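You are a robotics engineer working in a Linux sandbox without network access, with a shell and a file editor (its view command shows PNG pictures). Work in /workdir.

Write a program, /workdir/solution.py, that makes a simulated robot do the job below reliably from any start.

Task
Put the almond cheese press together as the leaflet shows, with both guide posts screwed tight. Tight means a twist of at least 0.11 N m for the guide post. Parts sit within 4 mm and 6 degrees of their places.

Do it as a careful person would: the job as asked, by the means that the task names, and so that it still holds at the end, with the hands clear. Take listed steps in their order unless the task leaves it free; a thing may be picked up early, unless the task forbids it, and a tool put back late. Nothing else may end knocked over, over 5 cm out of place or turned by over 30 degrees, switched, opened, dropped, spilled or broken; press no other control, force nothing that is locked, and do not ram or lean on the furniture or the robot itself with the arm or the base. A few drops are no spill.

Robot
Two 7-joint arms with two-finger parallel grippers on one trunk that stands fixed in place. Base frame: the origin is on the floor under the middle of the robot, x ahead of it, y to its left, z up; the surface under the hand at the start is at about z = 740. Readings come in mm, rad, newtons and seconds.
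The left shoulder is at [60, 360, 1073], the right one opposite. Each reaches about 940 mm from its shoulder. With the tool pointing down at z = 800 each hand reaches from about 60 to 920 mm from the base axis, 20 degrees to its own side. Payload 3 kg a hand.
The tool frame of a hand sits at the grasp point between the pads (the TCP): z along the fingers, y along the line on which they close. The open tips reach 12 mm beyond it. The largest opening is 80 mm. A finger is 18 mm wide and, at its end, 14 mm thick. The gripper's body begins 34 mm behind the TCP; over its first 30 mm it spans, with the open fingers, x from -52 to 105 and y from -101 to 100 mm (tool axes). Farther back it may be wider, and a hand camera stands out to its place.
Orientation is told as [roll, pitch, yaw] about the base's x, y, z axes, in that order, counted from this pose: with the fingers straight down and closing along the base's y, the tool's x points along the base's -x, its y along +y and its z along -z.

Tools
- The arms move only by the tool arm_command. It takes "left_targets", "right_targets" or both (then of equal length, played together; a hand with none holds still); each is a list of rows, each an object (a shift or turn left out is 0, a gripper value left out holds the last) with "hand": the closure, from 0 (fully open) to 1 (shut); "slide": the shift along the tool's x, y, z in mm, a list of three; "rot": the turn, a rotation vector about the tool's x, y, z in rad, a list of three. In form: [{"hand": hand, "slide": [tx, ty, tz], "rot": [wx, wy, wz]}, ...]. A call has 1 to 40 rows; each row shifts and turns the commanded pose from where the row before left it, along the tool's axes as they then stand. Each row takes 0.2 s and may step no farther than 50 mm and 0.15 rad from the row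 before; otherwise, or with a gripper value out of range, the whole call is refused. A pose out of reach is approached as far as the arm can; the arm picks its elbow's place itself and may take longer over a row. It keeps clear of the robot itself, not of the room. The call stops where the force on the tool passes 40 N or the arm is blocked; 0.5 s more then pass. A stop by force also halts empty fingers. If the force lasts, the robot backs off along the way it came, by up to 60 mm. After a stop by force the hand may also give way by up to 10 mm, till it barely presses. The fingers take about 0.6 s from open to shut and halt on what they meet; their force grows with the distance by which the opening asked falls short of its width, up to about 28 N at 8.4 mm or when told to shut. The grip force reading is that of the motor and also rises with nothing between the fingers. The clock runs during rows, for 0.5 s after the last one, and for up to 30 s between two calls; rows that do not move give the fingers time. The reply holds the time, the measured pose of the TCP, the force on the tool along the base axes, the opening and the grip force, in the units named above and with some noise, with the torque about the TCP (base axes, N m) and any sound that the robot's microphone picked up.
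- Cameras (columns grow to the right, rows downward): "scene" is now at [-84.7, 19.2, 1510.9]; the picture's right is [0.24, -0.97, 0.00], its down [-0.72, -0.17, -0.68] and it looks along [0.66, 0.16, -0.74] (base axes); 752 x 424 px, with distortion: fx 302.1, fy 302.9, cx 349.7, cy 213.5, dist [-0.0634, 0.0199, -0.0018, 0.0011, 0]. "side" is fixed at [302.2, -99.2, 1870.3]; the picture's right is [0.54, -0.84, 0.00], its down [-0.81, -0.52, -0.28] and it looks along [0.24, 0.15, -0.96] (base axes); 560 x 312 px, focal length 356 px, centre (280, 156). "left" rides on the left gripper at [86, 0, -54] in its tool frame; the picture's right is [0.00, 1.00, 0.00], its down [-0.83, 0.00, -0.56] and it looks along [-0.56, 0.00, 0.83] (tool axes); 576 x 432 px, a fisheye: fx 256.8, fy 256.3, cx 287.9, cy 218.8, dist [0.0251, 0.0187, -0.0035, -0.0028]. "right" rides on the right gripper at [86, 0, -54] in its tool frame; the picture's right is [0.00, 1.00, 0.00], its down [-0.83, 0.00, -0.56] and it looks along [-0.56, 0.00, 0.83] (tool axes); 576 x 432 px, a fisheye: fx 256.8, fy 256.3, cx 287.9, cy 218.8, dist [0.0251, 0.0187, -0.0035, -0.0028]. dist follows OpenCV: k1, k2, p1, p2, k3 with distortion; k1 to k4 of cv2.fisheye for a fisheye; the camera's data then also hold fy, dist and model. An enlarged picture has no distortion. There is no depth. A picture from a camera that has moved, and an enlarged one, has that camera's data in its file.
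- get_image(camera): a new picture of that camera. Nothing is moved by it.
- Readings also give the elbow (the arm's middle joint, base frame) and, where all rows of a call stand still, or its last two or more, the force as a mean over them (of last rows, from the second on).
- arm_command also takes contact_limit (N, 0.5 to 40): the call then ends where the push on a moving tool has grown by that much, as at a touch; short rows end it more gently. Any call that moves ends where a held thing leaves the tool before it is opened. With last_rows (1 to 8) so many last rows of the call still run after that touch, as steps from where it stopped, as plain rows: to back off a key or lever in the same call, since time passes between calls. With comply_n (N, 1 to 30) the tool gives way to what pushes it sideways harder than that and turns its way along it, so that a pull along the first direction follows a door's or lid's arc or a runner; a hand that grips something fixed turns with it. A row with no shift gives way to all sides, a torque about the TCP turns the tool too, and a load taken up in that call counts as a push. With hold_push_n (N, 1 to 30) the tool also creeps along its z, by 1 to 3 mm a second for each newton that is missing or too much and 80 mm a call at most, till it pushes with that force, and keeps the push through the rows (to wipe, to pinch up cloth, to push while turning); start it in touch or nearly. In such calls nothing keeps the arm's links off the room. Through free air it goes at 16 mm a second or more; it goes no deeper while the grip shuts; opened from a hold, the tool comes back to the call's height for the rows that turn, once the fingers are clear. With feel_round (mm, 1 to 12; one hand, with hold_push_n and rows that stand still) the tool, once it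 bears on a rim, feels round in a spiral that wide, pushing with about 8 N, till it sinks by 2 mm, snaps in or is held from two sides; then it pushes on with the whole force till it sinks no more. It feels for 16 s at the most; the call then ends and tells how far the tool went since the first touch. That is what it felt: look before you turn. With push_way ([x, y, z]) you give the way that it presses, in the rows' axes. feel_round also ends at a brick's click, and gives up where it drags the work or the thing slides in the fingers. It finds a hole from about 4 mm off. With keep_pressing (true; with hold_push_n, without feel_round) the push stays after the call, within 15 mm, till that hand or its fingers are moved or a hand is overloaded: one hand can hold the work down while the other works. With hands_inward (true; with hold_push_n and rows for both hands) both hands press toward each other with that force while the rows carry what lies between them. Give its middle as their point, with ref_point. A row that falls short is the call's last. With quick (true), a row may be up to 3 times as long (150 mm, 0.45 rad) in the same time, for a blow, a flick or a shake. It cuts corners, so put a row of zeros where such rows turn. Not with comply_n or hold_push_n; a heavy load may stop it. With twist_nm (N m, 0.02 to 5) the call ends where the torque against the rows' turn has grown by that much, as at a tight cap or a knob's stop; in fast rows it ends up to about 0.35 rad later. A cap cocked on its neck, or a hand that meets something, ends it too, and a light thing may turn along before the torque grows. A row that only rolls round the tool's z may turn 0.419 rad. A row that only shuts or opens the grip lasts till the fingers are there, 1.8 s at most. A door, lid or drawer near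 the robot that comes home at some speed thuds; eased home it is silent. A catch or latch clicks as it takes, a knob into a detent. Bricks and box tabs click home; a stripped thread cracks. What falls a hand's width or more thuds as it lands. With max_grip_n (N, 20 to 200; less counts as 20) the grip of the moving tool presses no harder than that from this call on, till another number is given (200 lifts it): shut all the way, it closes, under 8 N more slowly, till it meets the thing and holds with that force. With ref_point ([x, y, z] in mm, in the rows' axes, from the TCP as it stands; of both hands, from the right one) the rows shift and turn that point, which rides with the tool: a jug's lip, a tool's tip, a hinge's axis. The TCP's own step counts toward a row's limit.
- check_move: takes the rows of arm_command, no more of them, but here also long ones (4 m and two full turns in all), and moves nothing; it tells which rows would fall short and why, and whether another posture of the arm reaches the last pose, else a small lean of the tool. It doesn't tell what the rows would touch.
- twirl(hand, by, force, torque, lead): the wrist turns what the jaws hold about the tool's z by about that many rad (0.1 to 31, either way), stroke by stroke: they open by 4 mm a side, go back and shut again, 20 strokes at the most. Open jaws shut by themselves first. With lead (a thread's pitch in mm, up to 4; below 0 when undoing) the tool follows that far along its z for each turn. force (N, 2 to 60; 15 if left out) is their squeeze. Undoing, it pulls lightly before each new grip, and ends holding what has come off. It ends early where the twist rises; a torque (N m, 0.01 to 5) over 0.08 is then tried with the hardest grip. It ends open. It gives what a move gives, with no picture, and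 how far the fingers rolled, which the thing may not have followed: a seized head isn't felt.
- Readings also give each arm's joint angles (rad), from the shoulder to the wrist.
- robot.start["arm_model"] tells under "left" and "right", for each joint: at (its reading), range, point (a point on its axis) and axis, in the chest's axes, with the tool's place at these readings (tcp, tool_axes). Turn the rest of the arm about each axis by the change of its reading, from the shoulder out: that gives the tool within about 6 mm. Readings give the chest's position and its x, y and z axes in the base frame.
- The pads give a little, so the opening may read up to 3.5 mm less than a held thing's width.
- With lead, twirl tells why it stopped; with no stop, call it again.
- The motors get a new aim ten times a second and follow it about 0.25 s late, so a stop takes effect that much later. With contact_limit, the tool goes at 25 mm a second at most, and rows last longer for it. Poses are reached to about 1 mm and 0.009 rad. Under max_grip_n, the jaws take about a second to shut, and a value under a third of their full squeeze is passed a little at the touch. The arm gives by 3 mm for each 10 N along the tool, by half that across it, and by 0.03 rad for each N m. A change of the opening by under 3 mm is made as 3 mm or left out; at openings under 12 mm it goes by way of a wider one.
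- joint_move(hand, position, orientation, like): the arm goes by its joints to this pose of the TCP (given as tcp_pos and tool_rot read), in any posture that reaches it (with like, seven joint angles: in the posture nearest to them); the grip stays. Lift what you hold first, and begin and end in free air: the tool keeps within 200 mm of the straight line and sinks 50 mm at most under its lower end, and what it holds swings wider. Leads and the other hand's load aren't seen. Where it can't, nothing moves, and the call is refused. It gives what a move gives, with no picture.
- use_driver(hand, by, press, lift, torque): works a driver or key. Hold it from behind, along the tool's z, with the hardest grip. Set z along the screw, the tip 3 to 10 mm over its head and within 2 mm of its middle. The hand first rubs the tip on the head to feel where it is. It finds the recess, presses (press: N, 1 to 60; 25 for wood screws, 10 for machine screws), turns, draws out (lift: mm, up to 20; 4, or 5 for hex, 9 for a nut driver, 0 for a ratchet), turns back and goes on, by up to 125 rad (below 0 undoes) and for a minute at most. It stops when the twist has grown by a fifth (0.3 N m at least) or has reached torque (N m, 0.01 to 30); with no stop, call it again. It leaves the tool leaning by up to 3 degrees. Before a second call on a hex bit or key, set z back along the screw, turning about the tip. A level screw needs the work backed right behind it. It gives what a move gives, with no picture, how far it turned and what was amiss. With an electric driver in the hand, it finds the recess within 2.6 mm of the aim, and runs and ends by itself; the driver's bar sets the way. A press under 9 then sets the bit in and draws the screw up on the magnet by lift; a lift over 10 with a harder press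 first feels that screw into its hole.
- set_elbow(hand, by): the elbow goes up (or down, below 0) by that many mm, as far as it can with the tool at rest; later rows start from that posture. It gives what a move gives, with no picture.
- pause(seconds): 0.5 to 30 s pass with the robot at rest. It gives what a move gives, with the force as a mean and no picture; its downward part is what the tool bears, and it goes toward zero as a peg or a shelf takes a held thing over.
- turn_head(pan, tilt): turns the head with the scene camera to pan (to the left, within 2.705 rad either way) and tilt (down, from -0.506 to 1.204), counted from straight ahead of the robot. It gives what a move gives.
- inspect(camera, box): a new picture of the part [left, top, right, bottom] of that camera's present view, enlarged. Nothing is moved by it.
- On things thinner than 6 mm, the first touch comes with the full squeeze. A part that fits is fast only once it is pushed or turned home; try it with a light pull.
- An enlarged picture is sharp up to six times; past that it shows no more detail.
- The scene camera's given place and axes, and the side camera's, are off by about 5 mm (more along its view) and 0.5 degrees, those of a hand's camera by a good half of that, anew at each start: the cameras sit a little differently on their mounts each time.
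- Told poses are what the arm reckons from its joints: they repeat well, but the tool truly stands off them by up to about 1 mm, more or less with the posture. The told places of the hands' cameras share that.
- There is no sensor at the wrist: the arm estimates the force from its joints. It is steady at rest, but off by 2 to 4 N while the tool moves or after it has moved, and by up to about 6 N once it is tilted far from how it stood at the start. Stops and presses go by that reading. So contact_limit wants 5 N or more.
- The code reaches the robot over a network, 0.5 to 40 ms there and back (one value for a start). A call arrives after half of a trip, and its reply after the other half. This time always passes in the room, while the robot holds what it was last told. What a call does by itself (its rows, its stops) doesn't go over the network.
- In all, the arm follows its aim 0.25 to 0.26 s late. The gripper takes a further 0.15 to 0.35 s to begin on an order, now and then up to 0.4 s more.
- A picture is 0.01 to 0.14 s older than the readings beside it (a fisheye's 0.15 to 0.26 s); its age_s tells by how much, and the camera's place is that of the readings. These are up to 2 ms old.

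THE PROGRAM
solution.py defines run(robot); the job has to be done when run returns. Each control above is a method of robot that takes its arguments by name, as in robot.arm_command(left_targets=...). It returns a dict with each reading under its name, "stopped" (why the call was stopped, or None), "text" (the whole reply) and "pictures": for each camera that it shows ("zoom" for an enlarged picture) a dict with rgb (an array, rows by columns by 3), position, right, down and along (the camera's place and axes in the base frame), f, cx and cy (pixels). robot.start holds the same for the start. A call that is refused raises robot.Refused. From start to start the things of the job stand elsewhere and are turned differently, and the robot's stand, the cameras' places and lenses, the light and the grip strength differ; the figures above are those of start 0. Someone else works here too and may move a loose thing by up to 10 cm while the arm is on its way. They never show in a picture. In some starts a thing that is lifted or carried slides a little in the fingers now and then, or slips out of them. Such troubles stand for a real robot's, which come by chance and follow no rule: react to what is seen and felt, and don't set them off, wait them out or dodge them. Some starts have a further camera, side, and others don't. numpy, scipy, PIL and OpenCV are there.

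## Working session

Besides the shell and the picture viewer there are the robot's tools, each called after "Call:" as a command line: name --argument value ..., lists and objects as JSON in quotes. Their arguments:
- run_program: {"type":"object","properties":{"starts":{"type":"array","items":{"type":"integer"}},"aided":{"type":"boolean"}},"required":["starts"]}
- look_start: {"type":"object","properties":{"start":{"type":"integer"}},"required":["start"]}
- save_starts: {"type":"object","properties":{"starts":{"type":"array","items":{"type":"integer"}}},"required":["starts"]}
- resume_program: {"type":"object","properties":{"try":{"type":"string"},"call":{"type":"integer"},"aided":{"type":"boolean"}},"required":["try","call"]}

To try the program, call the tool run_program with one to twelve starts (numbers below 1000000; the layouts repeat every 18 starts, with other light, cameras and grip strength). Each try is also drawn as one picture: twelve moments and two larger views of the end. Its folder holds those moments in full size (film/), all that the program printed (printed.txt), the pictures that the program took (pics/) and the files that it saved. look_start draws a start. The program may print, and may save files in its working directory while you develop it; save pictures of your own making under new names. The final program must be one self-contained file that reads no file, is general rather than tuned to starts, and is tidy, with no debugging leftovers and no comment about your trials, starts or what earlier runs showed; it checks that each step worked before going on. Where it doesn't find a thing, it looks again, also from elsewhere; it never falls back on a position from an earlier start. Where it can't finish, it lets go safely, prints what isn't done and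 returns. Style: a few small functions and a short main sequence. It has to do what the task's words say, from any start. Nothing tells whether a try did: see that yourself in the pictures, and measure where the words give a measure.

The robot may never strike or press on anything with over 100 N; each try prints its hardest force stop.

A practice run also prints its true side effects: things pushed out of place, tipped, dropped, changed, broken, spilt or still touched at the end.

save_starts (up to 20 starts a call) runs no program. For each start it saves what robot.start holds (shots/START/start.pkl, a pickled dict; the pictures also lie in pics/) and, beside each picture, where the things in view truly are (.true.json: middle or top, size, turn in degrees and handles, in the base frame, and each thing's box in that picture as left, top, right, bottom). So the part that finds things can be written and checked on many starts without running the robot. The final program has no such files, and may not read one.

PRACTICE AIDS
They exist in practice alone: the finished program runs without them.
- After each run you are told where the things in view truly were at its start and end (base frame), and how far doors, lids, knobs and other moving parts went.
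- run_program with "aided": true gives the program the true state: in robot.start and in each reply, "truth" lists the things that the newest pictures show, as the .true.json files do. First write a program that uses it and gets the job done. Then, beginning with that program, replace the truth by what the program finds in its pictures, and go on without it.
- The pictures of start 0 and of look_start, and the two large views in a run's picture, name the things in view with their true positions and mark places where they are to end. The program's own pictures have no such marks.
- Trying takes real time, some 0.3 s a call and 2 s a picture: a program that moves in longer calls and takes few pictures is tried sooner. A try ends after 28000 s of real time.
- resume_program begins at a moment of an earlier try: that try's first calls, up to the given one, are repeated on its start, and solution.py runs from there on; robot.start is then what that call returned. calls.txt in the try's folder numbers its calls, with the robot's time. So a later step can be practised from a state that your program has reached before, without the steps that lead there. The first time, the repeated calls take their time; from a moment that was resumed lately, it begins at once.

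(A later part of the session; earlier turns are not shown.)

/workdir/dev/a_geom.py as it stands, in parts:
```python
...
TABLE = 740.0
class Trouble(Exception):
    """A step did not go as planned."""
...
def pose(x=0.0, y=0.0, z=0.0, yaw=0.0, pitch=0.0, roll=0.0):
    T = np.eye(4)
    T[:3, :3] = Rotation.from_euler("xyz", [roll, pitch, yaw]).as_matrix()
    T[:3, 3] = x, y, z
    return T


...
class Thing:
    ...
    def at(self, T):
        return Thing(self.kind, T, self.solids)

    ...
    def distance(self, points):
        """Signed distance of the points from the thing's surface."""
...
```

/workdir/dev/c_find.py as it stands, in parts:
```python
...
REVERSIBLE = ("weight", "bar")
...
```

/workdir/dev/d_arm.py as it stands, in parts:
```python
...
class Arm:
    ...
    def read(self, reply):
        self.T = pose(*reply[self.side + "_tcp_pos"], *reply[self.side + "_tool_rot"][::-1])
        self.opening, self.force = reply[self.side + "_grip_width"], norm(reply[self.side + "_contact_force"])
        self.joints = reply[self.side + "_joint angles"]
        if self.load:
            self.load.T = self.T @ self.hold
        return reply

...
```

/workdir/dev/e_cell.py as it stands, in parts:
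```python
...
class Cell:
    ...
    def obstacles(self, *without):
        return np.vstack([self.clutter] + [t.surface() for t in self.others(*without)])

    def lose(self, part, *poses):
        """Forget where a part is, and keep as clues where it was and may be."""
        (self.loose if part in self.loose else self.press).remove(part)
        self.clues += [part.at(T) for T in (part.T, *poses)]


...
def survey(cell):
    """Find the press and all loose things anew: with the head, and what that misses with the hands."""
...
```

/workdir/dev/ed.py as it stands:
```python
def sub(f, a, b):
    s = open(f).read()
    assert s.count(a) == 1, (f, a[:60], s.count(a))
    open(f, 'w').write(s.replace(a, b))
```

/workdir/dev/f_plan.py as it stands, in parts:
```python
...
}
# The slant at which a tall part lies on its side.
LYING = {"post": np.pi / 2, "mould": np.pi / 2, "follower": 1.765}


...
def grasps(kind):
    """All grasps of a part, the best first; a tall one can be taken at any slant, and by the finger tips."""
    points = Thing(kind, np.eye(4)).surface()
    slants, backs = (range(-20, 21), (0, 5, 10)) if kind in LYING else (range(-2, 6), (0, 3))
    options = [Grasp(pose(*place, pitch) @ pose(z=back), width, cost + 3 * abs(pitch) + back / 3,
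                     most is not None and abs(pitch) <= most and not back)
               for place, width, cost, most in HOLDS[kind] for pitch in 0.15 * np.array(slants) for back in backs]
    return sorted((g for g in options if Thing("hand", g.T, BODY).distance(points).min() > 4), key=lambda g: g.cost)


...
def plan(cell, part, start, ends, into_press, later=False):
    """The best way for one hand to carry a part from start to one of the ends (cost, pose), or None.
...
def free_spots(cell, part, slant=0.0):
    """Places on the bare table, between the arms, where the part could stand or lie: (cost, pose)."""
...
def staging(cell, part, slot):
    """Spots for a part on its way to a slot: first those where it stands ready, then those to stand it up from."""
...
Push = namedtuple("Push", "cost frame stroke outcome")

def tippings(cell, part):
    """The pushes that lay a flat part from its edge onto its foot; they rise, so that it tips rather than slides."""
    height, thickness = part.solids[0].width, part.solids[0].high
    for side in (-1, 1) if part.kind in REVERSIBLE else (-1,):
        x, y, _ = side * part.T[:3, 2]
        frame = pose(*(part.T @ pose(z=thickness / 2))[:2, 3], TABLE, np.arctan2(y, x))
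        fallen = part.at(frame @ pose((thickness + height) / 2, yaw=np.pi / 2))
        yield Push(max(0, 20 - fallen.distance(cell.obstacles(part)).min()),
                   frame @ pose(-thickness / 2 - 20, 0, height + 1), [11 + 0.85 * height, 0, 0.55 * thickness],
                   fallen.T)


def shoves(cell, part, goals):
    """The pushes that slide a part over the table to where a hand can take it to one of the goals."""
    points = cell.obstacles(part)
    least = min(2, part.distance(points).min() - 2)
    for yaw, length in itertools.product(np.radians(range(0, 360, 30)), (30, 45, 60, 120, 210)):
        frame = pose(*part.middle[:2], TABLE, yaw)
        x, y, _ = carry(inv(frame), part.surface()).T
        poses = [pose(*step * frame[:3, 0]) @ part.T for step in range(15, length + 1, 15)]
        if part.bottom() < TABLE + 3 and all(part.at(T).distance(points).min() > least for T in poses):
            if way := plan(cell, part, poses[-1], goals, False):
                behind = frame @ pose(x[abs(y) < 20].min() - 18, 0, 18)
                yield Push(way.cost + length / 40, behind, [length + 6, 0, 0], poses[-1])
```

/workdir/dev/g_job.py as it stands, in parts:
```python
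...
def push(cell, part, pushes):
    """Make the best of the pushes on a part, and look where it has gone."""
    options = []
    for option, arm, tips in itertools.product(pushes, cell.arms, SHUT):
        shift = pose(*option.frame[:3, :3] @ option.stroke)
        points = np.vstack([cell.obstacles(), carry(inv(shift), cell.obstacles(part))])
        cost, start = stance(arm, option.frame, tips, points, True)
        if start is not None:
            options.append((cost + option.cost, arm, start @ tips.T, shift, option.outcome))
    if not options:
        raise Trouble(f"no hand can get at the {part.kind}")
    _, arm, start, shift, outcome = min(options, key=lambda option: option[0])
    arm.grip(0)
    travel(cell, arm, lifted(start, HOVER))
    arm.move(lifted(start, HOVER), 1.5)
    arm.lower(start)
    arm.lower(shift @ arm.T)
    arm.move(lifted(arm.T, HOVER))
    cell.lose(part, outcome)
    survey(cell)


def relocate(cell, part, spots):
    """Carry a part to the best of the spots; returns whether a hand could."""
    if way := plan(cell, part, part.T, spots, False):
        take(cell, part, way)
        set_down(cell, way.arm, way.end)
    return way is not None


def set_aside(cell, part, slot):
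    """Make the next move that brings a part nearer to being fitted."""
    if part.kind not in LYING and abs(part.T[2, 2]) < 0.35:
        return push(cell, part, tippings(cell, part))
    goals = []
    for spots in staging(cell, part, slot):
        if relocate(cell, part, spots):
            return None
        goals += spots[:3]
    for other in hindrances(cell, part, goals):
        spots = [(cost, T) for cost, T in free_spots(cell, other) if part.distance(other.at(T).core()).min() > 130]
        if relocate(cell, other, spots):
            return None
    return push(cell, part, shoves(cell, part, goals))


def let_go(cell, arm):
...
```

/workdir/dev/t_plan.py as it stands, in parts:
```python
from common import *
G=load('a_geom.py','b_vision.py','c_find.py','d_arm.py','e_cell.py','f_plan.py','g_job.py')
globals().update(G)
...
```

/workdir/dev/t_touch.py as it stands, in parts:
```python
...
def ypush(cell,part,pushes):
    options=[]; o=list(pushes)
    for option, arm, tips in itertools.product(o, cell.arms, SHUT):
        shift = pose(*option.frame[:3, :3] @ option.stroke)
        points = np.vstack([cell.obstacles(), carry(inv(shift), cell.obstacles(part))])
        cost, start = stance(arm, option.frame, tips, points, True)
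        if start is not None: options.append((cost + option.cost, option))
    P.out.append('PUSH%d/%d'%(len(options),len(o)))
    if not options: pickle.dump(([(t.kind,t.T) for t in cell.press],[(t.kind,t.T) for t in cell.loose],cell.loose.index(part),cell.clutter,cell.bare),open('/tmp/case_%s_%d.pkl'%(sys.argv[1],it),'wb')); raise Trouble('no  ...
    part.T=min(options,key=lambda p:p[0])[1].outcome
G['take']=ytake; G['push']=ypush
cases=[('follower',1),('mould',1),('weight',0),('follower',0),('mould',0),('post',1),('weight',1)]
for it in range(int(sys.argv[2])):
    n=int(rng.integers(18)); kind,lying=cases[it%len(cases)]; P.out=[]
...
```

```bash
cd /workdir/dev; export OMP_NUM_THREADS=1 OPENBLAS_NUM_THREADS=1; for s in 0 1; do python3 t_plan.py $s > /tmp/plan_before$s.txt 2>&1 & done; wait
python3 - <<'E'
from ed import sub
sub('f_plan.py', '''# The slant at which a tall part lies on its side.
LYING = {"post": np.pi / 2, "mould": np.pi / 2, "follower": 1.765}
''', '''# The slant at which a round part lies on its side.
LYING = {"post": np.pi / 2, "mould": np.pi / 2, "follower": 1.765, "weight": np.pi / 2}
FLAT = ("tray", "board", "weight", "bar")
''')
sub('f_plan.py', "a tall one can be taken at any slant", "a round one can be taken at any slant")
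s=open('f_plan.py').read()
a=s.index('def tippings'); b=s.index('def shoves')
s=s[:a]+'''def tippings(cell, part):
    """The pushes that lay a flat part from its edge onto its foot; they rise, so that it tips rather than slides."""
    height, thickness = part.solids[0].width, part.solids[0].high
    for side in (-1, 1) if part.kind in REVERSIBLE else (-1,):
        x, y, _ = side * part.T[:3, 2]
        frame = pose(*(part.T @ pose(z=thickness / 2))[:2, 3], TABLE, np.arctan2(y, x))
        fallen = frame @ pose((thickness + height) / 2, yaw=np.pi / 2)
        room = part.at(fallen).distance(cell.obstacles(part)).min()
        if room > 0 and (part.kind not in LYING or plan(cell, part, fallen, free_spots(cell, part)[:3], False)):
            behind = frame @ pose(-thickness / 2 - 20, 0, height + 1)
            yield Push(max(0, 20 - room), behind, [11 + 0.85 * height, 0, 0.55 * thickness], fallen)


'''+s[b:]
open('f_plan.py','w').write(s)
sub('g_job.py', '"""Make the best of the pushes on a part, and look where it has gone."""', '"""Make the best of the pushes on a part and look where it has gone; returns whether a hand could."""')
sub('g_job.py', '''    if not options:
        raise Trouble(f"no hand can get at the {part.kind}")
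''', '''    if not options:
        return False
''')
sub('g_job.py', '''    cell.lose(part, outcome)
    survey(cell)
''', '''    cell.lose(part, outcome)
    survey(cell)
    return True
''')
sub('g_job.py', '''    if part.kind not in LYING and abs(part.T[2, 2]) < 0.35:
        return push(cell, part, tippings(cell, part))
    goals = []
    for spots in staging(cell, part, slot):
        if relocate(cell, part, spots):
            return None
''', '''    if part.kind in FLAT and abs(part.T[2, 2]) < 0.35 and push(cell, part, tippings(cell, part)):
        return
    goals = []
    for spots in staging(cell, part, slot):
        if relocate(cell, part, spots):
            return
''')
sub('g_job.py', '''        if relocate(cell, other, spots):
            return None
    return push(cell, part, shoves(cell, part, goals))
''', '''        if relocate(cell, other, spots):
            return
    if not push(cell, part, shoves(cell, part, goals)):
        raise Trouble(f"no hand can get at the {part.kind}")
''')
s=open('t_touch.py').read()
s=s.replace("; raise Trouble('no push')","; return False").replace("[1].outcome\n","[1].outcome; return True\n")
s=s.replace("for it in range(int(sys.argv[2])):","if int(sys.argv[1])>10: cases=[('weight',0),('weight',1)]\nfor it in range(int(sys.argv[2])):")
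open('t_touch.py','w').write(s)
E
rm /tmp/case_*.pkl; for s in 0 1; do python3 t_plan.py $s > /tmp/plan_after$s.txt 2>&1 & done; wait
for s in 0 1; do diff <(cut -d' ' -f1,3- /tmp/plan_before$s.txt | tr ']' '\n') <(cut -d' ' -f1,3- /tmp/plan_after$s.txt | tr ']' '\n'); done; cut -d' ' -f1,2 /tmp/plan_before?.txt | tr '\n' ' '; echo; cut -d' ' -f1,2 /tmp/plan_after?.txt | tr '\n' ' '; echo
python3 t_touch.py 1 21 5,6,13,16 > /tmp/touch1.txt 2>&1 & python3 t_touch.py 2 21 13,20 > /tmp/touch2.txt 2>&1; wait; cat /tmp/touch[12].txt
```

```text
112c112
<  wei[r p0.60 x2 c10.4
---
>  wei[r p0.60 x3 c10.6
104c104
<  wei[r p0.60 x2 c10.3
---
>  wei[r p-0.45 x-4 c10.3
The press 0 3s The press 2 3s The press 4 3s The press 6 3s The press 8 3s The press 10 3s The press 12 4s The press 14 9s The press 16 11s The press 1 11s The press 3 4s The press 5 4s The press 7 18s The press 9 4s The press 11 3s The press 13 9s The press 15 12s The press 17 3s 
The press 0 3s The press 2 3s The press 4 3s The press 6 3s The press 8 3s The press 10 4s The press 12 4s The press 14 9s The press 16 11s The press 1 11s The press 3 4s The press 5 4s The press 7 18s The press 9 5s The press 11 4s The press 13 9s The press 15 13s The press 17 3s 
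#5 2 post 1 at 110 -139 yaw -5 39s PUSH0/0 FAIL no hand can get at the post
#6 13 weight 1 at 38 151 yaw 15 31s PUSH0/0 wei[l p-1.20 x-9 c25.9] @450,25 PUSH16/2
#13 13 weight 1 at -64 -138 yaw -151 9s PUSH0/1 wei[l p0.90 x4 c16.5] @450,25
#16 7 weight 0 at 30 -149 yaw 0 6s wei[r p-0.45 x-2 c11.3] @450,50
#13 10 weight 1 at -79 -73 yaw -18 37s PUSH0/1 wei[l p-1.34 x-5 c26.8] @500,25 PUSH16/2
#20 14 weight 1 at 65 -145 yaw 41 59s PUSH0/1 PUSH0/21 FAIL no hand can get at the weight
```

```bash
cd /workdir/dev; ls; cat z_cfg.py; cat build.sh; wc -l a_*.py b_*.py c_*.py d_*.py e_*.py f_*.py g_*.py
```

```text
a_geom.py
b_vision.py
base0.py
build.sh
bundle.pkl
bundle.py
c_find.py
chk.py
common.py
d_arm.py
e1.py
e2.py
e3.py
e4.py
e_cell.py
ed.py
ev.sh
f_plan.py
final_025.py
final_036.py
final_039.py
g_job.py
lg.sh
mont.py
old
old2
old3
old4
old5
old6
old7
ortho.py
q.sh
show.py
t_body.py
t_brass.py
t_cal.py
t_cal2.py
t_case.py
t_col.py
t_det.py
t_dims.py
t_fallen.py
t_fing.py
t_flip.py
t_hunt.py
t_lay.py
t_lie.py
t_loc.py
t_loc2.py
t_loc3.py
t_loc4.py
t_loc5.py
t_loc6.py
t_model.py
t_mouth.py
t_pad.py
t_pad2.py
t_pad3.py
t_pad4.py
t_pad5.py
t_plan.py
t_rim.py
t_route.py
t_seat.py
t_seats.py
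t_sh.py
t_slips.py
t_stat.py
t_touch.py
x1.py
x2.py
x3.py
x4.py
x5.py
z_cfg.py
z_dev.py
z_res.py
z_res2.py
z_x.py

BASE = (765, 174, 740, np.radians(89))
PLACED = [('post', 100, 26)]
CLUES = [('post', (772, 366, 754))]
STEPS[:] = STEPS[1:2]
#!/bin/bash
# usage: build.sh [extra files]
cd /workdir/dev; cat a_geom.py b_vision.py c_find.py d_arm.py e_cell.py f_plan.py g_job.py "$@" > ../solution.py; python3 -m py_compile ../solution.py && wc -l ../solution.py
  234 a_geom.py
  153 b_vision.py
  239 c_find.py
  151 d_arm.py
  239 e_cell.py
  142 f_plan.py
  339 g_job.py
 1497 total
```

```bash
cd /workdir/dev; cat a_geom.py b_vision.py
```

```text
"""Assemble the almond cheese press: posts, tray, moulds, followers, board, weights, tie bar.

Every part is a model of upright prisms. The models are matched to the pictures to find,
grip, seat and check the parts, and they keep the hands clear of everything else.
Lengths are in mm, angles in rad, poses are 4x4 matrices in the robot's base frame.
"""
import copy
import itertools
from collections import namedtuple
from contextlib import suppress
from functools import lru_cache

import cv2
import numpy as np
from numpy.linalg import inv, norm
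from scipy.ndimage import uniform_filter
from scipy.optimize import least_squares
from scipy.spatial import Delaunay, cKDTree
from scipy.spatial.transform import Rotation

TABLE = 740.0


class Trouble(Exception):
    """A step did not go as planned."""


# ---------------------------------------------------------------- geometry

def pose(x=0.0, y=0.0, z=0.0, yaw=0.0, pitch=0.0, roll=0.0):
    T = np.eye(4)
    T[:3, :3] = Rotation.from_euler("xyz", [roll, pitch, yaw]).as_matrix()
    T[:3, 3] = x, y, z
    return T


def twist(v):
    """The pose made of a shift v[:3] and a rotation vector v[3:]."""
    T = np.eye(4)
    T[:3, :3] = Rotation.from_rotvec(v[3:]).as_matrix()
    T[:3, 3] = v[:3]
    return T


def about(frame, v):
    """The move that a twist makes when it is counted in the frame."""
    return frame @ twist(v) @ inv(frame)


def carry(T, points):
    return points @ T[:3, :3].T + T[:3, 3]


def heading(T):
    return np.arctan2(T[1, 0], T[0, 0])


def lean(T):
    return np.arccos(np.clip(T[2, 2], -1, 1))


def lifted(T, height):
    return pose(z=height) @ T


def wrap(angle):
    return (angle + np.pi) % (2 * np.pi) - np.pi


Prism = namedtuple("Prism", "length width low high corner x y", defaults=(6.0, 0.0, 0.0))


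def rod(diameter, low, high, x=0.0):
    return Prism(diameter, diameter, low, high, diameter / 2, x)


def pair(diameter, low, high, x):
    return [rod(diameter, low, high, x), rod(diameter, low, high, -x)]


SOLIDS = {
    "base": [Prism(244, 112, 0, 26), Prism(170, 97.4, 26, 30.6), *pair(8, 26, 37.5, 100), *pair(6, 30, 39, 100)],
    "post": [rod(20, 0, 149.5), rod(17, 140, 151), rod(12, 151, 167), rod(8, 160, 169)],
    "tray": [Prism(153, 78.6, 0, 24, 7.2)],
    "mould": [rod(58, 0, 55)],
    "follower": [rod(49, 1.5, 10.5), rod(46, 5, 12), rod(24, 12, 74), rod(22, 70, 75)],
    "board": [Prism(240, 52, 0, 16), *pair(10, 16, 40.5, 48), *pair(7, 30, 42, 48)],
    "weight": [rod(54, 0, 31)],
    "bar": [Prism(232, 30, 0, 16)],
    "stand": [Prism(120, 60, 0, 14)],
    "leaflet": [Prism(420, 303, -4, 0, 0.5, 0, 151.5)],
}
# Cavities and, where they have no height, mere lines on the surface.
HOLES = {
    "base": [Prism(155.5, 81.5, 26, 30.6, 0.5)],
    "post": [rod(20, 16, 16)],
    "tray": [Prism(148, 73.6, 3, 24, 4.5), *pair(60, 4.5, 4.5, 38), *pair(63, 9, 9, 38)],
    "mould": [rod(53, 4, 55), rod(50, 52, 52)],
    "board": pair(22, 0, 16, 100),
    "weight": [rod(14.5, 0, 31), rod(11.2, 29, 29)],
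    "bar": pair(13, 0, 16, 100),
}


class Thing:
    def __init__(self, kind, T, solids=None):
        self.kind, self.T = kind, T
        self.solids, self.holes = solids or SOLIDS[kind], HOLES.get(kind, [])

    def at(self, T):
        return Thing(self.kind, T, self.solids)

    @property
    def xy(self):
        return self.T[:2, 3]

    @property
    def middle(self):
        return carry(self.T, np.array([0, 0, max(s.high for s in self.solids) / 2]))

    def distance(self, points):
        """Signed distance of the points from the thing's surface."""
        p = carry(inv(self.T), points)
        best = np.full(len(p), np.inf)
        for s in self.solids:
            u = np.abs(p[:, 0] - s.x) - s.length / 2 + s.corner
            v = np.abs(p[:, 1] - s.y) - s.width / 2 + s.corner
            side = np.hypot(np.maximum(u, 0), np.maximum(v, 0)) + np.minimum(np.maximum(u, v), 0) - s.corner
            end = np.maximum(s.low - p[:, 2], p[:, 2] - s.high)
            best = np.minimum(best, np.hypot(np.maximum(side, 0), np.maximum(end, 0))
                              + np.minimum(np.maximum(side, end), 0))
        return best

    def hides(self, points, eye, margin):
        """Whether the thing, grown by margin, lies between each point and the eye."""
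        p, e = carry(inv(self.T), points), carry(inv(self.T), eye)
        start, step = p @ FACES.T, (e - p) @ FACES.T + 1e-9

        def within(bounds):
            t = (bounds - start) / step
            return np.where(step < 0, t, 0).max(1).clip(0), np.where(step > 0, t, 1).min(1).clip(max=1)

        voids = [within(extent(s) + 0.4 + abs(margin * FACES[:, 2])) for s in self.holes if s.low < s.high]
        hidden = np.zeros(len(p), bool)
        for enter, leave in (within(extent(s) + margin) for s in self.solids):
            hidden |= (enter < leave) & ~np.any([(a <= enter) & (b >= leave) for a, b in voids], axis=0)
        return hidden

    def bottom(self):
        """The height of the thing's lowest point."""
        return self.T[2, 3] - max(breadth(s, -self.T[2, :3]) for s in self.solids)

    def surface(self):
        return carry(self.T, np.vstack([skin(s) for s in self.solids]))

    def core(self):
        """Forty points spread through the thing, a little under its surface."""
        points = self.surface()
        points = points[np.linspace(0, len(points) - 1, 40).astype(int)]
        return points + 0.15 * (points.mean(0) - points)


FACES = np.array([[np.cos(a), np.sin(a), 0] for a in np.arange(32) * np.pi / 16] + [[0, 0, 1], [0, 0, -1]])


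def breadth(s, way):
    """How far a prism reaches along a direction."""
    x, y, z = way
    return (x * s.x + y * s.y + max(z * s.low, z * s.high) + s.corner * np.hypot(x, y)
            + abs(x) * (s.length / 2 - s.corner) + abs(y) * (s.width / 2 - s.corner))


@lru_cache(None)
def extent(s):
    return np.array([breadth(s, way) for way in FACES])


@lru_cache(None)
def outline(s, spacing=4.0):
    """Points round a prism's cross section, in order, with their outward normals."""
    points, normals = [], []
    half = np.array([s.length, s.width]) / 2 - s.corner
    arc = max(2, round(s.corner * np.pi / 2 / spacing), 0 if half.any() or spacing > 4 else 6)
    corners = half * [[1, 1], [-1, 1], [-1, -1], [1, -1], [1, 1]]
    for k, (a, b) in enumerate(zip(corners, corners[1:])):
        count = round(norm(b - a) / spacing / 1.5)
        angles = np.pi / 2 * (k + np.r_[(np.arange(arc) + 0.5) / arc, np.ones(count)])
        share = np.r_[np.zeros(arc), (np.arange(count) + 0.5) / max(count, 1)]
        normals.append(np.c_[np.cos(angles), np.sin(angles), 0 * angles])
        points.append(np.c_[a + share[:, None] * (b - a) + [s.x, s.y], 0 * share] + s.corner * normals[-1])
    return np.vstack(points), np.vstack(normals)


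@lru_cache(None)
def skin(s):
    """Points about 12 mm apart on a prism's surface."""
    ring = outline(s, 9.0)[0]
    levels = np.linspace(s.low, s.high, 2 + int((s.high - s.low) / 14))
    across = [mid + np.linspace(-0.5, 0.5, 2 + int(size / 14))[1:-1] * size
              for mid, size in ((s.x, s.length), (s.y, s.width))]
    caps = np.array(list(itertools.product(*across, (s.low, s.high)))).reshape(-1, 3)
    return np.vstack([ring + [0, 0, z] for z in levels] + [caps])


def edges(things, eye, others=()):
    """The points of the things' edges and silhouettes that the eye sees, with their directions."""
    points, ways = [], []
    for thing in things:
        e = carry(inv(thing.T), eye)
        p, w = [], []
        for s in thing.solids + thing.holes:
            ring, normals = outline(s)
            for z in (s.high,) if s in thing.holes else (s.low, s.high):
                p.append(ring + [0, 0, z])
                w.append(np.cross([0, 0, 1], normals))
        for s in thing.solids:
            ring, normals = outline(s)
            facing = ((e - ring) * normals).sum(1)
            levels = np.arange(s.low + 2, s.high - 1, 3.0)[:, None] * [0, 0, 1]
            for i in np.flatnonzero(facing * np.roll(facing, 1) < 0):
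                share = facing[i] / (facing[i] - facing[i - 1])
                bulge = s.corner * (1 / norm((normals[i] + normals[i - 1]) / 2) - 1) * 4 * share * (1 - share)
                p.append(ring[i] + share * (ring[i - 1] - ring[i]) + bulge * normals[i] + levels)
                w.append(0 * levels + [0, 0, 1])
        points.append(carry(thing.T, np.vstack(p)))
        ways.append(np.vstack(w) @ thing.T[:3, :3].T)
    points, ways = np.vstack(points), np.vstack(ways)
    for group, margin in ((things, -0.35), (others, 2.0)):
        for thing in group:
            seen = ~thing.hides(points, eye, margin)
            points, ways = points[seen], ways[seen]
    return points, ways


# ---------------------------------------------------------------- pictures

def camera_pose(pic):
    T = np.eye(4)
    T[:3, :3] = Rotation.from_matrix(np.array([pic["right"], pic["down"], pic["along"]]).T).as_matrix()
    T[:3, 3] = pic["position"]
    return T


def pixels(pic, camera, points):
    """Where points appear in a picture with the lens of pic, taken from the pose camera."""
    x, y, z = np.moveaxis(carry(inv(camera), points), -1, 0)
    if pic.get("model") == "fisheye":
        radius = np.hypot(x, y) + 1e-9
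        angle = np.arctan2(radius, z)
        scale = angle * np.polyval([*pic["dist"][::-1], 1], angle ** 2) / radius
    else:
        scale = 1 / np.maximum(z, 1.0)
        if "dist" in pic:
            scale = scale * np.polyval([*pic["dist"][1::-1], 1], (x * x + y * y) * scale ** 2)
    return np.stack([pic["f"] * x * scale + pic["cx"], pic.get("fy", pic["f"]) * y * scale + pic["cy"]], -1)


def sample(image, uv):
    """Interpolated values of an image at a 2-D array of pixels, 0 outside it."""
    uv = uv.astype(np.float32)
    return np.concatenate([cv2.remap(image, part, None, cv2.INTER_LINEAR)
                           for part in np.array_split(uv, 1 + len(uv) // 30000)])


OPPONENT = np.array([[1 / 3, 1 / 3, 1 / 3], [2, -2, 0], [0.5, 0.5, -1]], np.float32)


class View:
    """A picture, the pose of its camera and the robot's own parts that may block it."""

    def __init__(self, pic, T, blockers=()):
        self.pic, self.T, self.blockers = pic, T, list(blockers)
        self.eye = self.T[:3, 3]
        logs = np.log(pic["rgb"].astype(np.float32) + 20)
        self.colour = cv2.GaussianBlur(logs @ OPPONENT.T, (0, 0), 1.0)
        gx, gy = (cv2.Sobel(self.colour, -1, *d, scale=1 / 8) for d in ((1, 0), (0, 1)))
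        strength = np.sqrt((gx * gx + gy * gy).sum(2, keepdims=True))
        doubled = np.dstack([(gx * gx - gy * gy).sum(2), 2 * (gx * gy).sum(2)])
        self.orientation = doubled / (strength ** 2 + 0.035 ** 2)

    def pixels(self, points):
        return pixels(self.pic, self.T, points)

    def pixel_size(self, points):
        return norm(points - self.eye, axis=-1) / self.pic["f"]

    def contains(self, uv):
        size = np.array(self.colour.shape[1::-1])
        lens = size[0] / 2 if self.pic.get("model") == "fisheye" else np.inf
        return ((uv > 3) & (uv < size - 4)).all(-1) & (norm(uv - size / 2, axis=-1) < lens)

    def edges(self, things, others=(), spacing=4.0):
        """Visible edge points so many pixels apart, their pixels and the edges' normals in the picture."""
        points, ways = edges(things, self.eye, self.blockers + list(others))
        uv = self.pixels(points)
        along = self.pixels(points + 0.1 * ways) - uv
        normals = along[:, ::-1] * [1, -1] / (norm(along, axis=1, keepdims=True) + 1e-9)
        keep = np.flatnonzero(self.contains(uv))
        keep = keep[np.unique(uv[keep] // spacing @ [1, 1e6], return_index=True)[1]]
        return points[keep], uv[keep], normals[keep]

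    def agreement(self, uv, normals, blur):
        """For each row of pixels: how well the picture's edges run the way the model's do."""
        field = cv2.GaussianBlur(self.orientation, (0, 0), max(blur, 0.3))
        x, y = normals.T
        return (sample(field, uv) * np.c_[x * x - y * y, 2 * x * y]).sum(2).mean(1)

    def match(self, things, others, radius):
        """For each visible edge point: its normal, the nearest clear edge along it, and if there is one."""
        points, uv, normals = self.edges(things, others)
        if len(points) == 0:
            return points, normals, uv, np.zeros(0, bool)
        steps = np.linspace(-1, 1, 41)
        span = np.maximum(radius / self.pixel_size(points), 2.0)
        line = uv[:, None] + (span[:, None] * steps)[..., None] * normals[:, None]
        half = 0.8 * normals[:, None]
        change = norm(sample(self.colour, line + half) - sample(self.colour, line - half), axis=2)
        peaks = np.pad((change[:, 1:-1] >= change[:, :-2]) & (change[:, 1:-1] > change[:, 2:]), ((0, 0), (1, 1)))
        merit = change * peaks * np.exp(-steps ** 2)
        return points, normals, line[np.arange(len(uv)), merit.argmax(1)], merit.max(1) > 0.03


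def shifted(things, move):
    return [t.at(move @ t.T) for t in things]


def search(views, things, frame, grid, others=(), step=1.5):
    """The move, among the twists of the grid about frame, that lays the things best on the pictures."""
    turns, scores = Rotation.from_rotvec(grid[:, 3:]).as_matrix(), -1e-9 * norm(grid, axis=1)
    for view in views:
        points, _, normals = view.edges(things, others)
        if len(points) >= 10:
            keep = slice(None, None, 1 + len(points) * len(views) // 200)
            local, blur = carry(inv(frame), points[keep]), 0.5 * step / view.pixel_size(points).mean()
            for k in np.array_split(np.arange(len(grid)), 1 + len(grid) // 4000):
                moved = local @ turns[k].transpose(0, 2, 1) + grid[k, None, :3]
                scores[k] += view.agreement(view.pixels(carry(frame, moved)), normals[keep], blur)
    return about(frame, grid[scores.argmax()])


def grid_of(*axes):
    """All twists with each component within (limit, step), or 0 where the axis is given as 0."""
    ranges = [np.arange(-a[0], a[0] + 1e-6, a[1]) if a else [0.0] for a in axes]
    return np.array(list(itertools.product(*ranges)))


def refine(views, things, frame, sigma, others=(), radii=(2.5, 1.2, 0.7), mount=np.zeros(6), pivot=np.eye(4)):
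    """Fit a rigid group of things to the pictures' edges.

    sigma and mount tell how far the group (about frame) and the camera (about pivot) may be off.
    Returns the group's move, the camera's correction and the share of the edges that were found.
    """
    scale, x = np.r_[sigma, mount], np.zeros(12)

    def unpack(x):
        return about(frame, x[:6] * sigma), about(pivot, x[6:] * mount)

    for radius in radii:
        move, fix = unpack(x)
        found = [View.match(corrected(v, fix), shifted(things, move), others, radius) for v in views]
        back = inv(move)

        def gaps(x):
            move, fix = unpack(x)
            return np.concatenate([((pixels(v.pic, v.T @ fix, carry(move @ back, p)) - hit) * n).sum(1)
                                   * v.pixel_size(p) for v, (p, n, hit, _) in zip(views, found)])

        valid = np.concatenate([f[3] for f in found])
        if valid.sum() < 10:
            return np.eye(4), np.eye(4), 0.0
        start, gap = x, gaps(x)
        slope = np.array([(gaps(x + 1e-3 * e) - gap) * 1e3 if s else 0 * gap for e, s in zip(np.eye(12), scale)]).T
        for _ in range(5):
            error = gap + slope @ (x - start)
            weight = valid / (1 + (4 * error / radius) ** 2) * 600 * len(views) / len(gap)
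            x = x - np.linalg.solve(slope.T @ (weight[:, None] * slope) + np.eye(12), slope.T @ (weight * error) + x)
    size = np.concatenate([v.pixel_size(f[0]) for v, f in zip(views, found)])
    return *unpack(x), float(np.mean(valid & (np.abs(gaps(x)) < np.maximum(0.4, 0.8 * size))))


def corrected(view, fix):
    other = copy.copy(view)
    other.T = view.T @ fix
    other.eye = other.T[:3, 3]
    return other
```

```bash
cd /workdir/dev; cat c_find.py d_arm.py
```

```text
# ---------------------------------------------------------------- finding things

COUNT = {"base": 1, "leaflet": 1, "board": 1, "bar": 1, "stand": 1, "post": 2, "tray": 1,
         "mould": 2, "follower": 2, "weight": 2}
ROUND = ("post", "mould", "follower", "weight")
REVERSIBLE = ("weight", "bar")
# Bounds on (brightness, redness), both counted from the table's green.
WOOD, PALE = ((-0.7, 0.42), (1.5, 1.2)), ((-0.4, 0.11), (2.0, 0.42))
COLOURS = {"leaflet": PALE, "tray": PALE, "mould": PALE,
           "follower": ((-1.5, 0.38), (0.2, 1.2)), "weight": ((-2.0, 0.06), (-0.1, 0.42))}
AREA = np.array(list(itertools.product(np.arange(260, 1021, 5.0), np.arange(-500, 701, 5.0), [0.0])))


def tint(view):
    """Brightness and redness of each pixel, counted from the table's green."""
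    uv = view.pixels(AREA[::13] + [0, 0, TABLE])
    seen = sample(view.colour, uv[view.contains(uv), None])[:, 0]
    seen = seen[seen[:, 0] > 3.6]
    green = np.median(seen[seen[:, 1] <= np.percentile(seen[:, 1], 50)], axis=0)
    return (view.colour - green)[..., :2]


def colouring(view, kind):
    low, high = COLOURS.get(kind, WOOD)
    colour = tint(view)
    return ((colour > low) & (colour < high)).all(2)


def silhouettes(view, things):
    mask = np.zeros(view.colour.shape[:2], np.uint8)
    for thing in things:
        for s in thing.solids:
            uv = view.pixels(carry(thing.T, skin(s))).clip(-3000, 3000)
            cv2.fillConvexPoly(mask, cv2.convexHull(np.int32(uv.round())), 1)
    return mask


def guesses(view, model, known):
    """Rough poses in which a model may lie about, from its colour and its edges: (score, pose)."""
    coloured = cv2.blur(np.float32(colouring(view, model.kind) & (silhouettes(view, known) == 0)), (5, 5))
    turns = range(-110, -69, 2) if model.kind == "leaflet" else [0] if model.kind in ROUND else range(0, 180, 4)
    for yaw in np.radians(turns):
        points, cells = carry(pose(yaw=yaw), model.core()), AREA
        for probes, share in ((points.mean(0, keepdims=True), 0.2), (points[::5], 0.4), (points, 0.55)):
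            if len(cells):
                cells = cells[sample(coloured, view.pixels(cells[:, None] + probes)).mean(1) > share]
        patches = (cells[:, :2] // 70) @ [100, 1]
        for patch in np.unique(patches):
            near = cells[patches == patch]
            middle = near.mean(0)
            rim, _, normals = view.edges([model.at(pose(*middle, yaw) @ model.T)])
            if len(rim) > 20:
                keep = slice(None, None, 1 + len(rim) // 120)
                scores = view.agreement(view.pixels(rim[keep] + (near - middle)[:, None]), normals[keep],
                                        2.0 / view.pixel_size(middle + model.T[:3, 3]))
                yield scores.max(), pose(*near[scores.argmax()], yaw) @ model.T


def settle(view, things, others, reach=6.0, turn=0.05):
    """The level move that fits resting things to the picture."""
    frame = pose(*things[0].T[:3, 3])
    step = max(1.5, reach / 20)
    turning = len(things) > 1 or things[0].kind not in ROUND or lean(things[0].T) > 0.1
    grid = grid_of((reach, step), (reach, step), 0, 0, 0, turning and (turn, min(turn, step / 100)))
    rough = search([view], things, frame, grid, others, step)
    fine = refine([view], shifted(things, rough), rough @ frame, [3, 3, 1, 0, 0, 0.03 * turning],
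                  others, (1.5 * step, 1.2, 0.7))[0]
    return lifted(fine @ rough, -fine[2, 3])


def in_sight(view, things, others):
    """The share of the things' edges that nothing else hides."""
    return len(view.edges(things, others, 0.01)[0]) / max(1, len(edges(things, view.eye)[0]))


def likeness(view, things, others):
    """How well the picture shows the things, from about 0 (not at all) to 1."""
    _, uv, normals = view.edges(things, others)
    share = in_sight(view, things, others)
    return view.agreement(uv[None], normals, 0.7)[0] * share ** 0.3 if share > 0.2 else 0.0


def follow(view, things, others, reach, turn=0.05):
    """The move to where the picture shows the resting things, or None if it doesn't show them."""
    move = settle(view, things, others, reach, turn)
    return move if likeness(view, shifted(things, move), others) > 0.35 else None


def overlap(a, b):
    return a.distance(b.core()).min() < -3 or b.distance(a.core()).min() < -3


def confirm(candidates, known):
    """Those of the candidates (view, thing) that the pictures bear out, fitted, the best first."""
    fits, found = [], []
    for view, thing in candidates:
        thing = thing.at(settle(view, [thing], known) @ thing.T)
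        fits.append((likeness(view, [thing], known), thing))
    for score, thing in sorted(fits, key=lambda fit: -fit[0]):
        if score > 0.42 and not any(overlap(thing, other) for other in known + found):
            found.append(thing)
    return found


def detect(views, kind, known):
    """The things of a kind that stand on the table and are not among the known ones."""
    rest = pose(z=TABLE + 2, roll=np.radians(60)) if kind == "leaflet" else pose(z=TABLE)
    candidates = []
    for view in views:
        best = []
        for _, T in sorted(guesses(view, Thing(kind, rest), known), key=lambda guess: -guess[0]):
            if len(best) < 5 and all(norm((T - other)[:2] * [150, 0, 150, 1]) > 14 for other in best):
                best.append(T)
        candidates += [(view, Thing(kind, T)) for T in best]
    return confirm(candidates, known)


def attitudes(kind):
    """The ways in which a fallen part may be turned: (roll, pitch, yaw) in degrees."""
    yaws = np.arange(0, 360, 5)
    if kind in ROUND:
        return np.array(list(itertools.product([0], np.arange(0, 181, 7.5), yaws)))
    return np.array(list(itertools.product(np.arange(0, 181, 22.5), np.arange(-45, 46, 7.5), yaws)))


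def sketches(views, kind, place, known, bare):
    """Rough poses, of all sorts, in which a part would fill the unexplained patches of its colour."""
    cells = np.stack(np.mgrid[-240:241:5, -240:241:5, -20:241:5], -1) + np.r_[place, TABLE]
    filled = np.zeros(cells.shape[:3], np.float32)
    for view in views:
        coloured = colouring(view, kind)
        evidence = np.where(silhouettes(view, known), 0.3 * coloured, 2.0 * coloured - 1)
        filled += sample(np.float32(evidence), view.pixels(cells.reshape(-1, cells.shape[2], 3))).reshape(filled.shape)
    beyond = Delaunay(bare[:, :2]).find_simplex(cells[:, :, :1, :2]) < 0
    filled[(cells[..., 2] <= TABLE) | beyond] = -len(views)
    starts = np.argsort(uniform_filter(filled, 3), axis=None)[-1000:]
    core = Thing(kind, np.eye(4)).core()
    middle, strides, best = core.mean(0), np.array(filled.strides) // filled.itemsize, {}
    for angles in attitudes(kind):
        T = pose(0, 0, 0, *np.radians(angles[::-1])) @ pose(*-middle)
        scores = filled.take(starts[:, None] + np.int32(np.round(carry(T, core) / 5)) @ strides, mode="wrap").mean(1)
        score = scores.max() + 0.1 * (angles[:2] % 90 == 0).all()
        sort = tuple(np.round(2 * T[:3, 2]))
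        if sort not in best or score > best[sort][0]:
            best[sort] = score, pose(*cells.reshape(-1, 3)[starts[scores.argmax()]]) @ T
    return [Thing(kind, T) for _, T in sorted(best.values(), key=lambda fit: -fit[0])[:40]]


def polish(views, thing, others, step):
    """A thing fitted to the pictures in all six degrees of freedom, from some steps off."""
    squares = ((thing.core() - thing.middle) @ thing.T[:3, :3]) ** 2
    unit = np.r_[1, 1, 1, 1 / np.sqrt(squares.sum(1, keepdims=True) - squares).mean(0)]
    scatter = np.random.default_rng(0).normal(size=(1500, 6)) * unit
    for size in (step, step / 2):
        frame = pose(*thing.middle - thing.T[:3, 3]) @ thing.T
        thing = thing.at(search(views, [thing], frame, size * scatter, others, size) @ thing.T)
    return thing.at(refine(views, [thing], frame, 2 * step * unit, others, (step, step / 2))[0] @ thing.T)


def support(view, things):
    """How many of the things' edge points the picture bears out."""
    _, uv, normals = view.edges(things) if things else ((), (), ())
    return view.agreement(uv[None], normals, 0.7)[0] * len(uv) if len(uv) else 0.0


def judge(views, thing, others, explained):
    """A pose's likeness, leaving out the edges that the others have explained, and its merit.

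    The merit also grows with the number of its edges, and if it rests on something.
    """
    counts = np.array([len(view.edges([thing], others)[0]) for view in views])
    gains = np.array([support(view, others + [thing]) for view in views]) - explained
    shown = np.minimum([likeness(view, [thing], others) for view in views], gains / counts.clip(1))
    gap = thing.bottom() - TABLE
    rests = -10 < gap and min([gap] + [other.distance(thing.surface()).min() for other in others]) < 12
    return shown.mean(), shown @ np.sqrt(counts) * (1 if rests else 0.5)


def upended(thing):
    height = thing.solids[0].high if thing.kind == "board" else max(s.high for s in thing.solids)
    return thing.at(thing.T @ pose(z=height, roll=np.pi))


def wrong_way_up(views, mould, others):
    """Whether the pictures belie which end of a mould is open: its mouth is shaded unevenly, its floor evenly."""
    disc, votes = np.vstack([outline(rod(diameter, 0, 0))[0] for diameter in (20, 36, 50)]) + [0, 0, 55], 0
    for view, (sign, end) in itertools.product(views, ((1, mould), (-1, upended(mould)))):
        points, ray = carry(end.T, disc), view.eye - end.middle
        seen = ~np.any([t.hides(points, view.eye, 2) for t in view.blockers + others], axis=0)
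        seen &= view.contains(view.pixels(points))
        if ray @ end.T[:3, 2] > 0.3 * norm(ray) and seen.mean() > 0.5:
            votes += sign * np.sign(0.1 - sample(view.colour, view.pixels(points[seen, None]))[..., 0].std())
    return votes > 0


def righted(thing):
    """The thing with its frame as upright as its symmetry allows, and level or on the table if it nearly is."""
    T = thing.T
    if thing.kind in REVERSIBLE and T[2, 2] < 0:
        T = upended(thing).T
    if thing.kind in ROUND:
        T = pose(*T[:3, 3], np.arctan2(T[1, 2], T[0, 2]), lean(T))
    if lean(T) < 0.06:
        T = pose(*T[:3, 3], heading(T))
    gap = thing.at(T).bottom() - TABLE
    return thing.at(lifted(T, -gap) if gap < 3 else T)


def locate(views, kind, place, known, bare, clues):
    """The part that lies near a place in whatever pose, even on other things, or None."""
    known = [t for t in known if t.distance(np.r_[place, TABLE][None]) < 350]
    explained = [support(view, known) for view in views]
    things = sketches(views, kind, place, known, bare) + clues
    for step, keep in ((5, 7), (3, 2), (1.5, 1)):
        things = [polish(views, t, known, step) for t in things]
        things.sort(key=lambda t: -judge(views, t, known, explained)[1])
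        things = things[:keep] + [upended(t) for t in things[:keep]]
    best, reverse = things
    if judge(views, best, known, explained)[0] < 0.4:
        return None
    return righted(reverse if kind == "mould" and wrong_way_up(views, best, known) else best)


def chart(views, known):
    """The cells of bare table, and points that fill whatever else stands on it."""
    cells = AREA[(AREA[:, :2] % 10 == 0).all(1)] + [0, 0, TABLE]
    columns = cells[:, None] + np.arange(0, 131, 10)[:, None] * [0, 0, 1]
    bare, odd = np.zeros(len(cells), bool), np.zeros(columns.shape[:2], bool)
    for view in views:
        colour, uv = tint(view), view.pixels(columns)
        green = cv2.medianBlur(np.uint8((np.abs(colour[..., 1]) < 0.11) & (colour[..., 0] < 0.6)), 5)
        explained = cv2.dilate(silhouettes(view, known), np.ones((11, 11)))
        bare |= sample(np.float32(green), uv)[:, 0] > 0.5
        odd |= sample(np.float32((green | explained) == 0), uv) > 0.5
    top = Delaunay(cells[bare, :2])
    inside = np.all([top.find_simplex(cells[:, :2] + d) >= 0 for d in ((20, 0), (-20, 0), (0, -20))], axis=0)
    return cells[bare], columns[np.logical_and.accumulate(odd, axis=1) & inside[:, None]]


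# ---------------------------------------------------------------- one arm

# A hand pose has z up and the camera toward -x when the fingers point down; FLIP gives the tool frame.
FLIP = np.diag([-1.0, 1.0, -1.0, 1.0])
PALM = [Prism(48, 204, 34, 145), Prism(24, 34, 47, 85, 1.0, 40)]
BODY = PALM + [Prism(34, 24, 52, 87, 1.0, -89), Prism(50, 10, 70, 100, 1.0, -50), rod(92, 100, 260)]


def fingers(opening):
    return [Prism(18, thick, low, high, 1.0, 0.0, side * (opening + thick) / 2)
            for side in (-1, 1) for thick, low, high in ((14, -12, 9), (20, 9, 16), (27, 16, 34))]


class Arm:
    def __init__(self, robot, side):
        self.robot, self.side, self.sign = robot, side, 1 if side == "left" else -1
        self.shoulder = np.array([60, 360 * self.sign, 1073])
        self.home = pose(330, 710 * self.sign, 1100, 0.6 * self.sign)
        self.load = self.hold = self.way = self.posture = None
        self.target, self.failures = self.home, []
        self.read(robot.start)
        self.lens = robot.start["pictures"][side]
        self.mount = inv(self.T) @ camera_pose(self.lens)

    def read(self, reply):
        self.T = pose(*reply[self.side + "_tcp_pos"], *reply[self.side + "_tool_rot"][::-1])
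        self.opening, self.force = reply[self.side + "_grip_width"], norm(reply[self.side + "_contact_force"])
        self.joints = reply[self.side + "_joint angles"]
        if self.load:
            self.load.T = self.T @ self.hold
        return reply

    def call(self, control, **arguments):
        """Use one of the robot's controls; returns what stopped or hindered it, or None."""
        try:
            reply = self.read(getattr(self.robot, control)(**arguments))
        except self.robot.Refused as refusal:
            raise Trouble(f"the {self.side} arm refused: {refusal}") from None
        return reply["stopped"] or next((line for line in reply["text"].splitlines() if "leant on" in line), None)

    def command(self, rows, **options):
        for k in range(0, len(rows), 40):
            stopped = self.call("arm_command", **{self.side + "_targets": rows[k:k + 40]}, **options)
            if stopped:
                return stopped
        return None

    def wrist(self, T):
        """Where the wrist lies, in the hand's axes, with the hand at T."""
        toward = carry(inv(T), self.shoulder)[:2]
        return np.r_[88 * toward / norm(toward), 207]

    def roll(self, T):
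        """How far the last joint is from the middle of its range, with the hand at T."""
        x, y, _ = self.wrist(T)
        return wrap(np.arctan2(y, -x) + self.sign * np.pi / 4)

    def stretch(self, T):
        return norm(carry(T, self.wrist(T)) - self.shoulder)

    def bend(self, T):
        """How far the hand at T is bent from the forearm with the elbow up: (sideways, inward)."""
        x, y, z = carry(T, self.wrist(T)) - self.shoulder
        span = norm([x, y, z])
        dip = np.arccos(min(1, (span ** 2 + 47600) / (786 * span))) + 0.21 - np.arcsin(z / span)
        return T[:3, 2] @ pose(yaw=np.arctan2(y, x), pitch=dip)[:3, 1:3]

    def strain(self, T):
        """About how many mm the pose T lies outside the arm's easy reach."""
        stretch, (sideways, inward) = self.stretch(T), self.bend(T)
        across = norm(carry(T, self.wrist(T)) - self.shoulder * [1, -1, 1])
        return max(0, 280 - T[0, 3], 290 - stretch, stretch - 706, 330 - across, 100 * (abs(self.roll(T)) - 2.6),
                   100 * ((0.12 if abs(sideways) > 0.1 else -0.3) - inward))

    def reaches(self, T):
        return self.strain(T) == 0

    def path(self, start, goal, step, turn=0.13):
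        """Poses along the straight line, turning the way that keeps the last joint in its range."""
        ends = []
        for T in (start, goal):
            roll, pitch, yaw = Rotation.from_matrix(T[:3, :3]).as_euler("xyz")
            x, y, _ = T[:3, 3] - self.shoulder
            expected = np.arctan2(y, x) - self.sign * np.pi / 4 + self.roll(T)
            ends.append(np.r_[T[:3, 3], expected + wrap(yaw - expected), pitch, roll])
        change = ends[1] - ends[0]
        count = int(max(norm(change[:3]) / step, norm(change[3:]) / turn)) + 1
        return [pose(*p) for p in np.linspace(*ends, count + 1)]

    def go(self, goal, step, **options):
        """One straight move; rows count in tenths of a mm and a degree, so each makes up for the last."""
        rows, aim = [], self.T @ FLIP
        for T in self.path(self.T, goal, step)[1:]:
            change = inv(aim) @ T @ FLIP
            slide = change[:3, 3].round(1)
            turn = np.radians(Rotation.from_matrix(change[:3, :3]).as_rotvec(degrees=True).round(1))
            rows.append({"slide": slide.tolist(), "rot": turn.tolist()})
            aim = aim @ twist(np.r_[slide, turn])
        return self.command(rows, **options)

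    def move(self, goal, within=3.0):
        """Move through free air till the hand is that near to the goal."""
        for _ in range(4):
            off = inv(goal) @ self.T
            if norm(off[:3, 3]) + 100 * Rotation.from_matrix(off[:3, :3]).magnitude() < within:
                return
            stopped = self.go(goal, 35.0)
            if stopped or self.force > 18:
                raise Trouble(f"the {self.side} hand was stopped: {stopped or 'something is in the way'}")
        if norm(goal[:3, 3] - self.T[:3, 3]) > 3:
            raise Trouble(f"the {self.side} hand fell short")

    def unwind(self):
        """At home: return to the first posture there, as the shoulder's joints drift with every round trip."""
        self.posture = self.posture or self.joints
        if abs(self.joints[0] - self.posture[0]) > 0.2:
            self.call("joint_move", hand=self.side, position=self.home[:3, 3].tolist(),
                      orientation=[0.0, 0.0, float(heading(self.home))], like=self.posture)

    def lower(self, goal):
        """Go down gently to the goal or to a touch."""
        self.go(goal, 3.0, contact_limit=7)

    def press(self, **options):
        """Bear straight down for a moment or, with feel_round, while circling till the load sinks in."""
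        self.command([{}] * 10, hold_push_n=11, push_way=(-(self.T @ FLIP)[2, :3]).tolist(), **options)

    def aim(self, T):
        """The pose that brings the load's foot to T with the hand turned as it now is."""
        return pose(*(T - self.T @ self.hold)[:3, 3]) @ self.T

    def holds(self):
        """Whether the fingers are as far apart as the grasp is wide."""
        return self.opening > 1.2 and abs(self.opening - self.way.grasp.width) < 4.5

    def grip(self, opening):
        self.command([{"hand": float(np.clip(1 - opening / 80, 0, 1))}])

    def look(self, things=(), margin=16):
        """A picture from the hand's camera, enlarged on the things if there are any."""
        self.command([{}])
        if things:
            uv = pixels(self.lens, self.T @ self.mount, np.vstack([t.surface() for t in things]))
            box = np.r_[uv.min(0) - margin, uv.max(0) + margin].clip([90, 10, 110, 30], [466, 390, 486, 410])
            pic = self.robot.inspect(camera=self.side, box=[int(b) for b in box])["pictures"]["zoom"]
        else:
            pic = self.robot.get_image(camera=self.side)["pictures"][self.side]
        return View(pic, self.T @ self.mount, [Thing("hand", self.T @ pose(z=5), PALM),
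                                               Thing("hand", self.T, fingers(self.opening + 5))])
```

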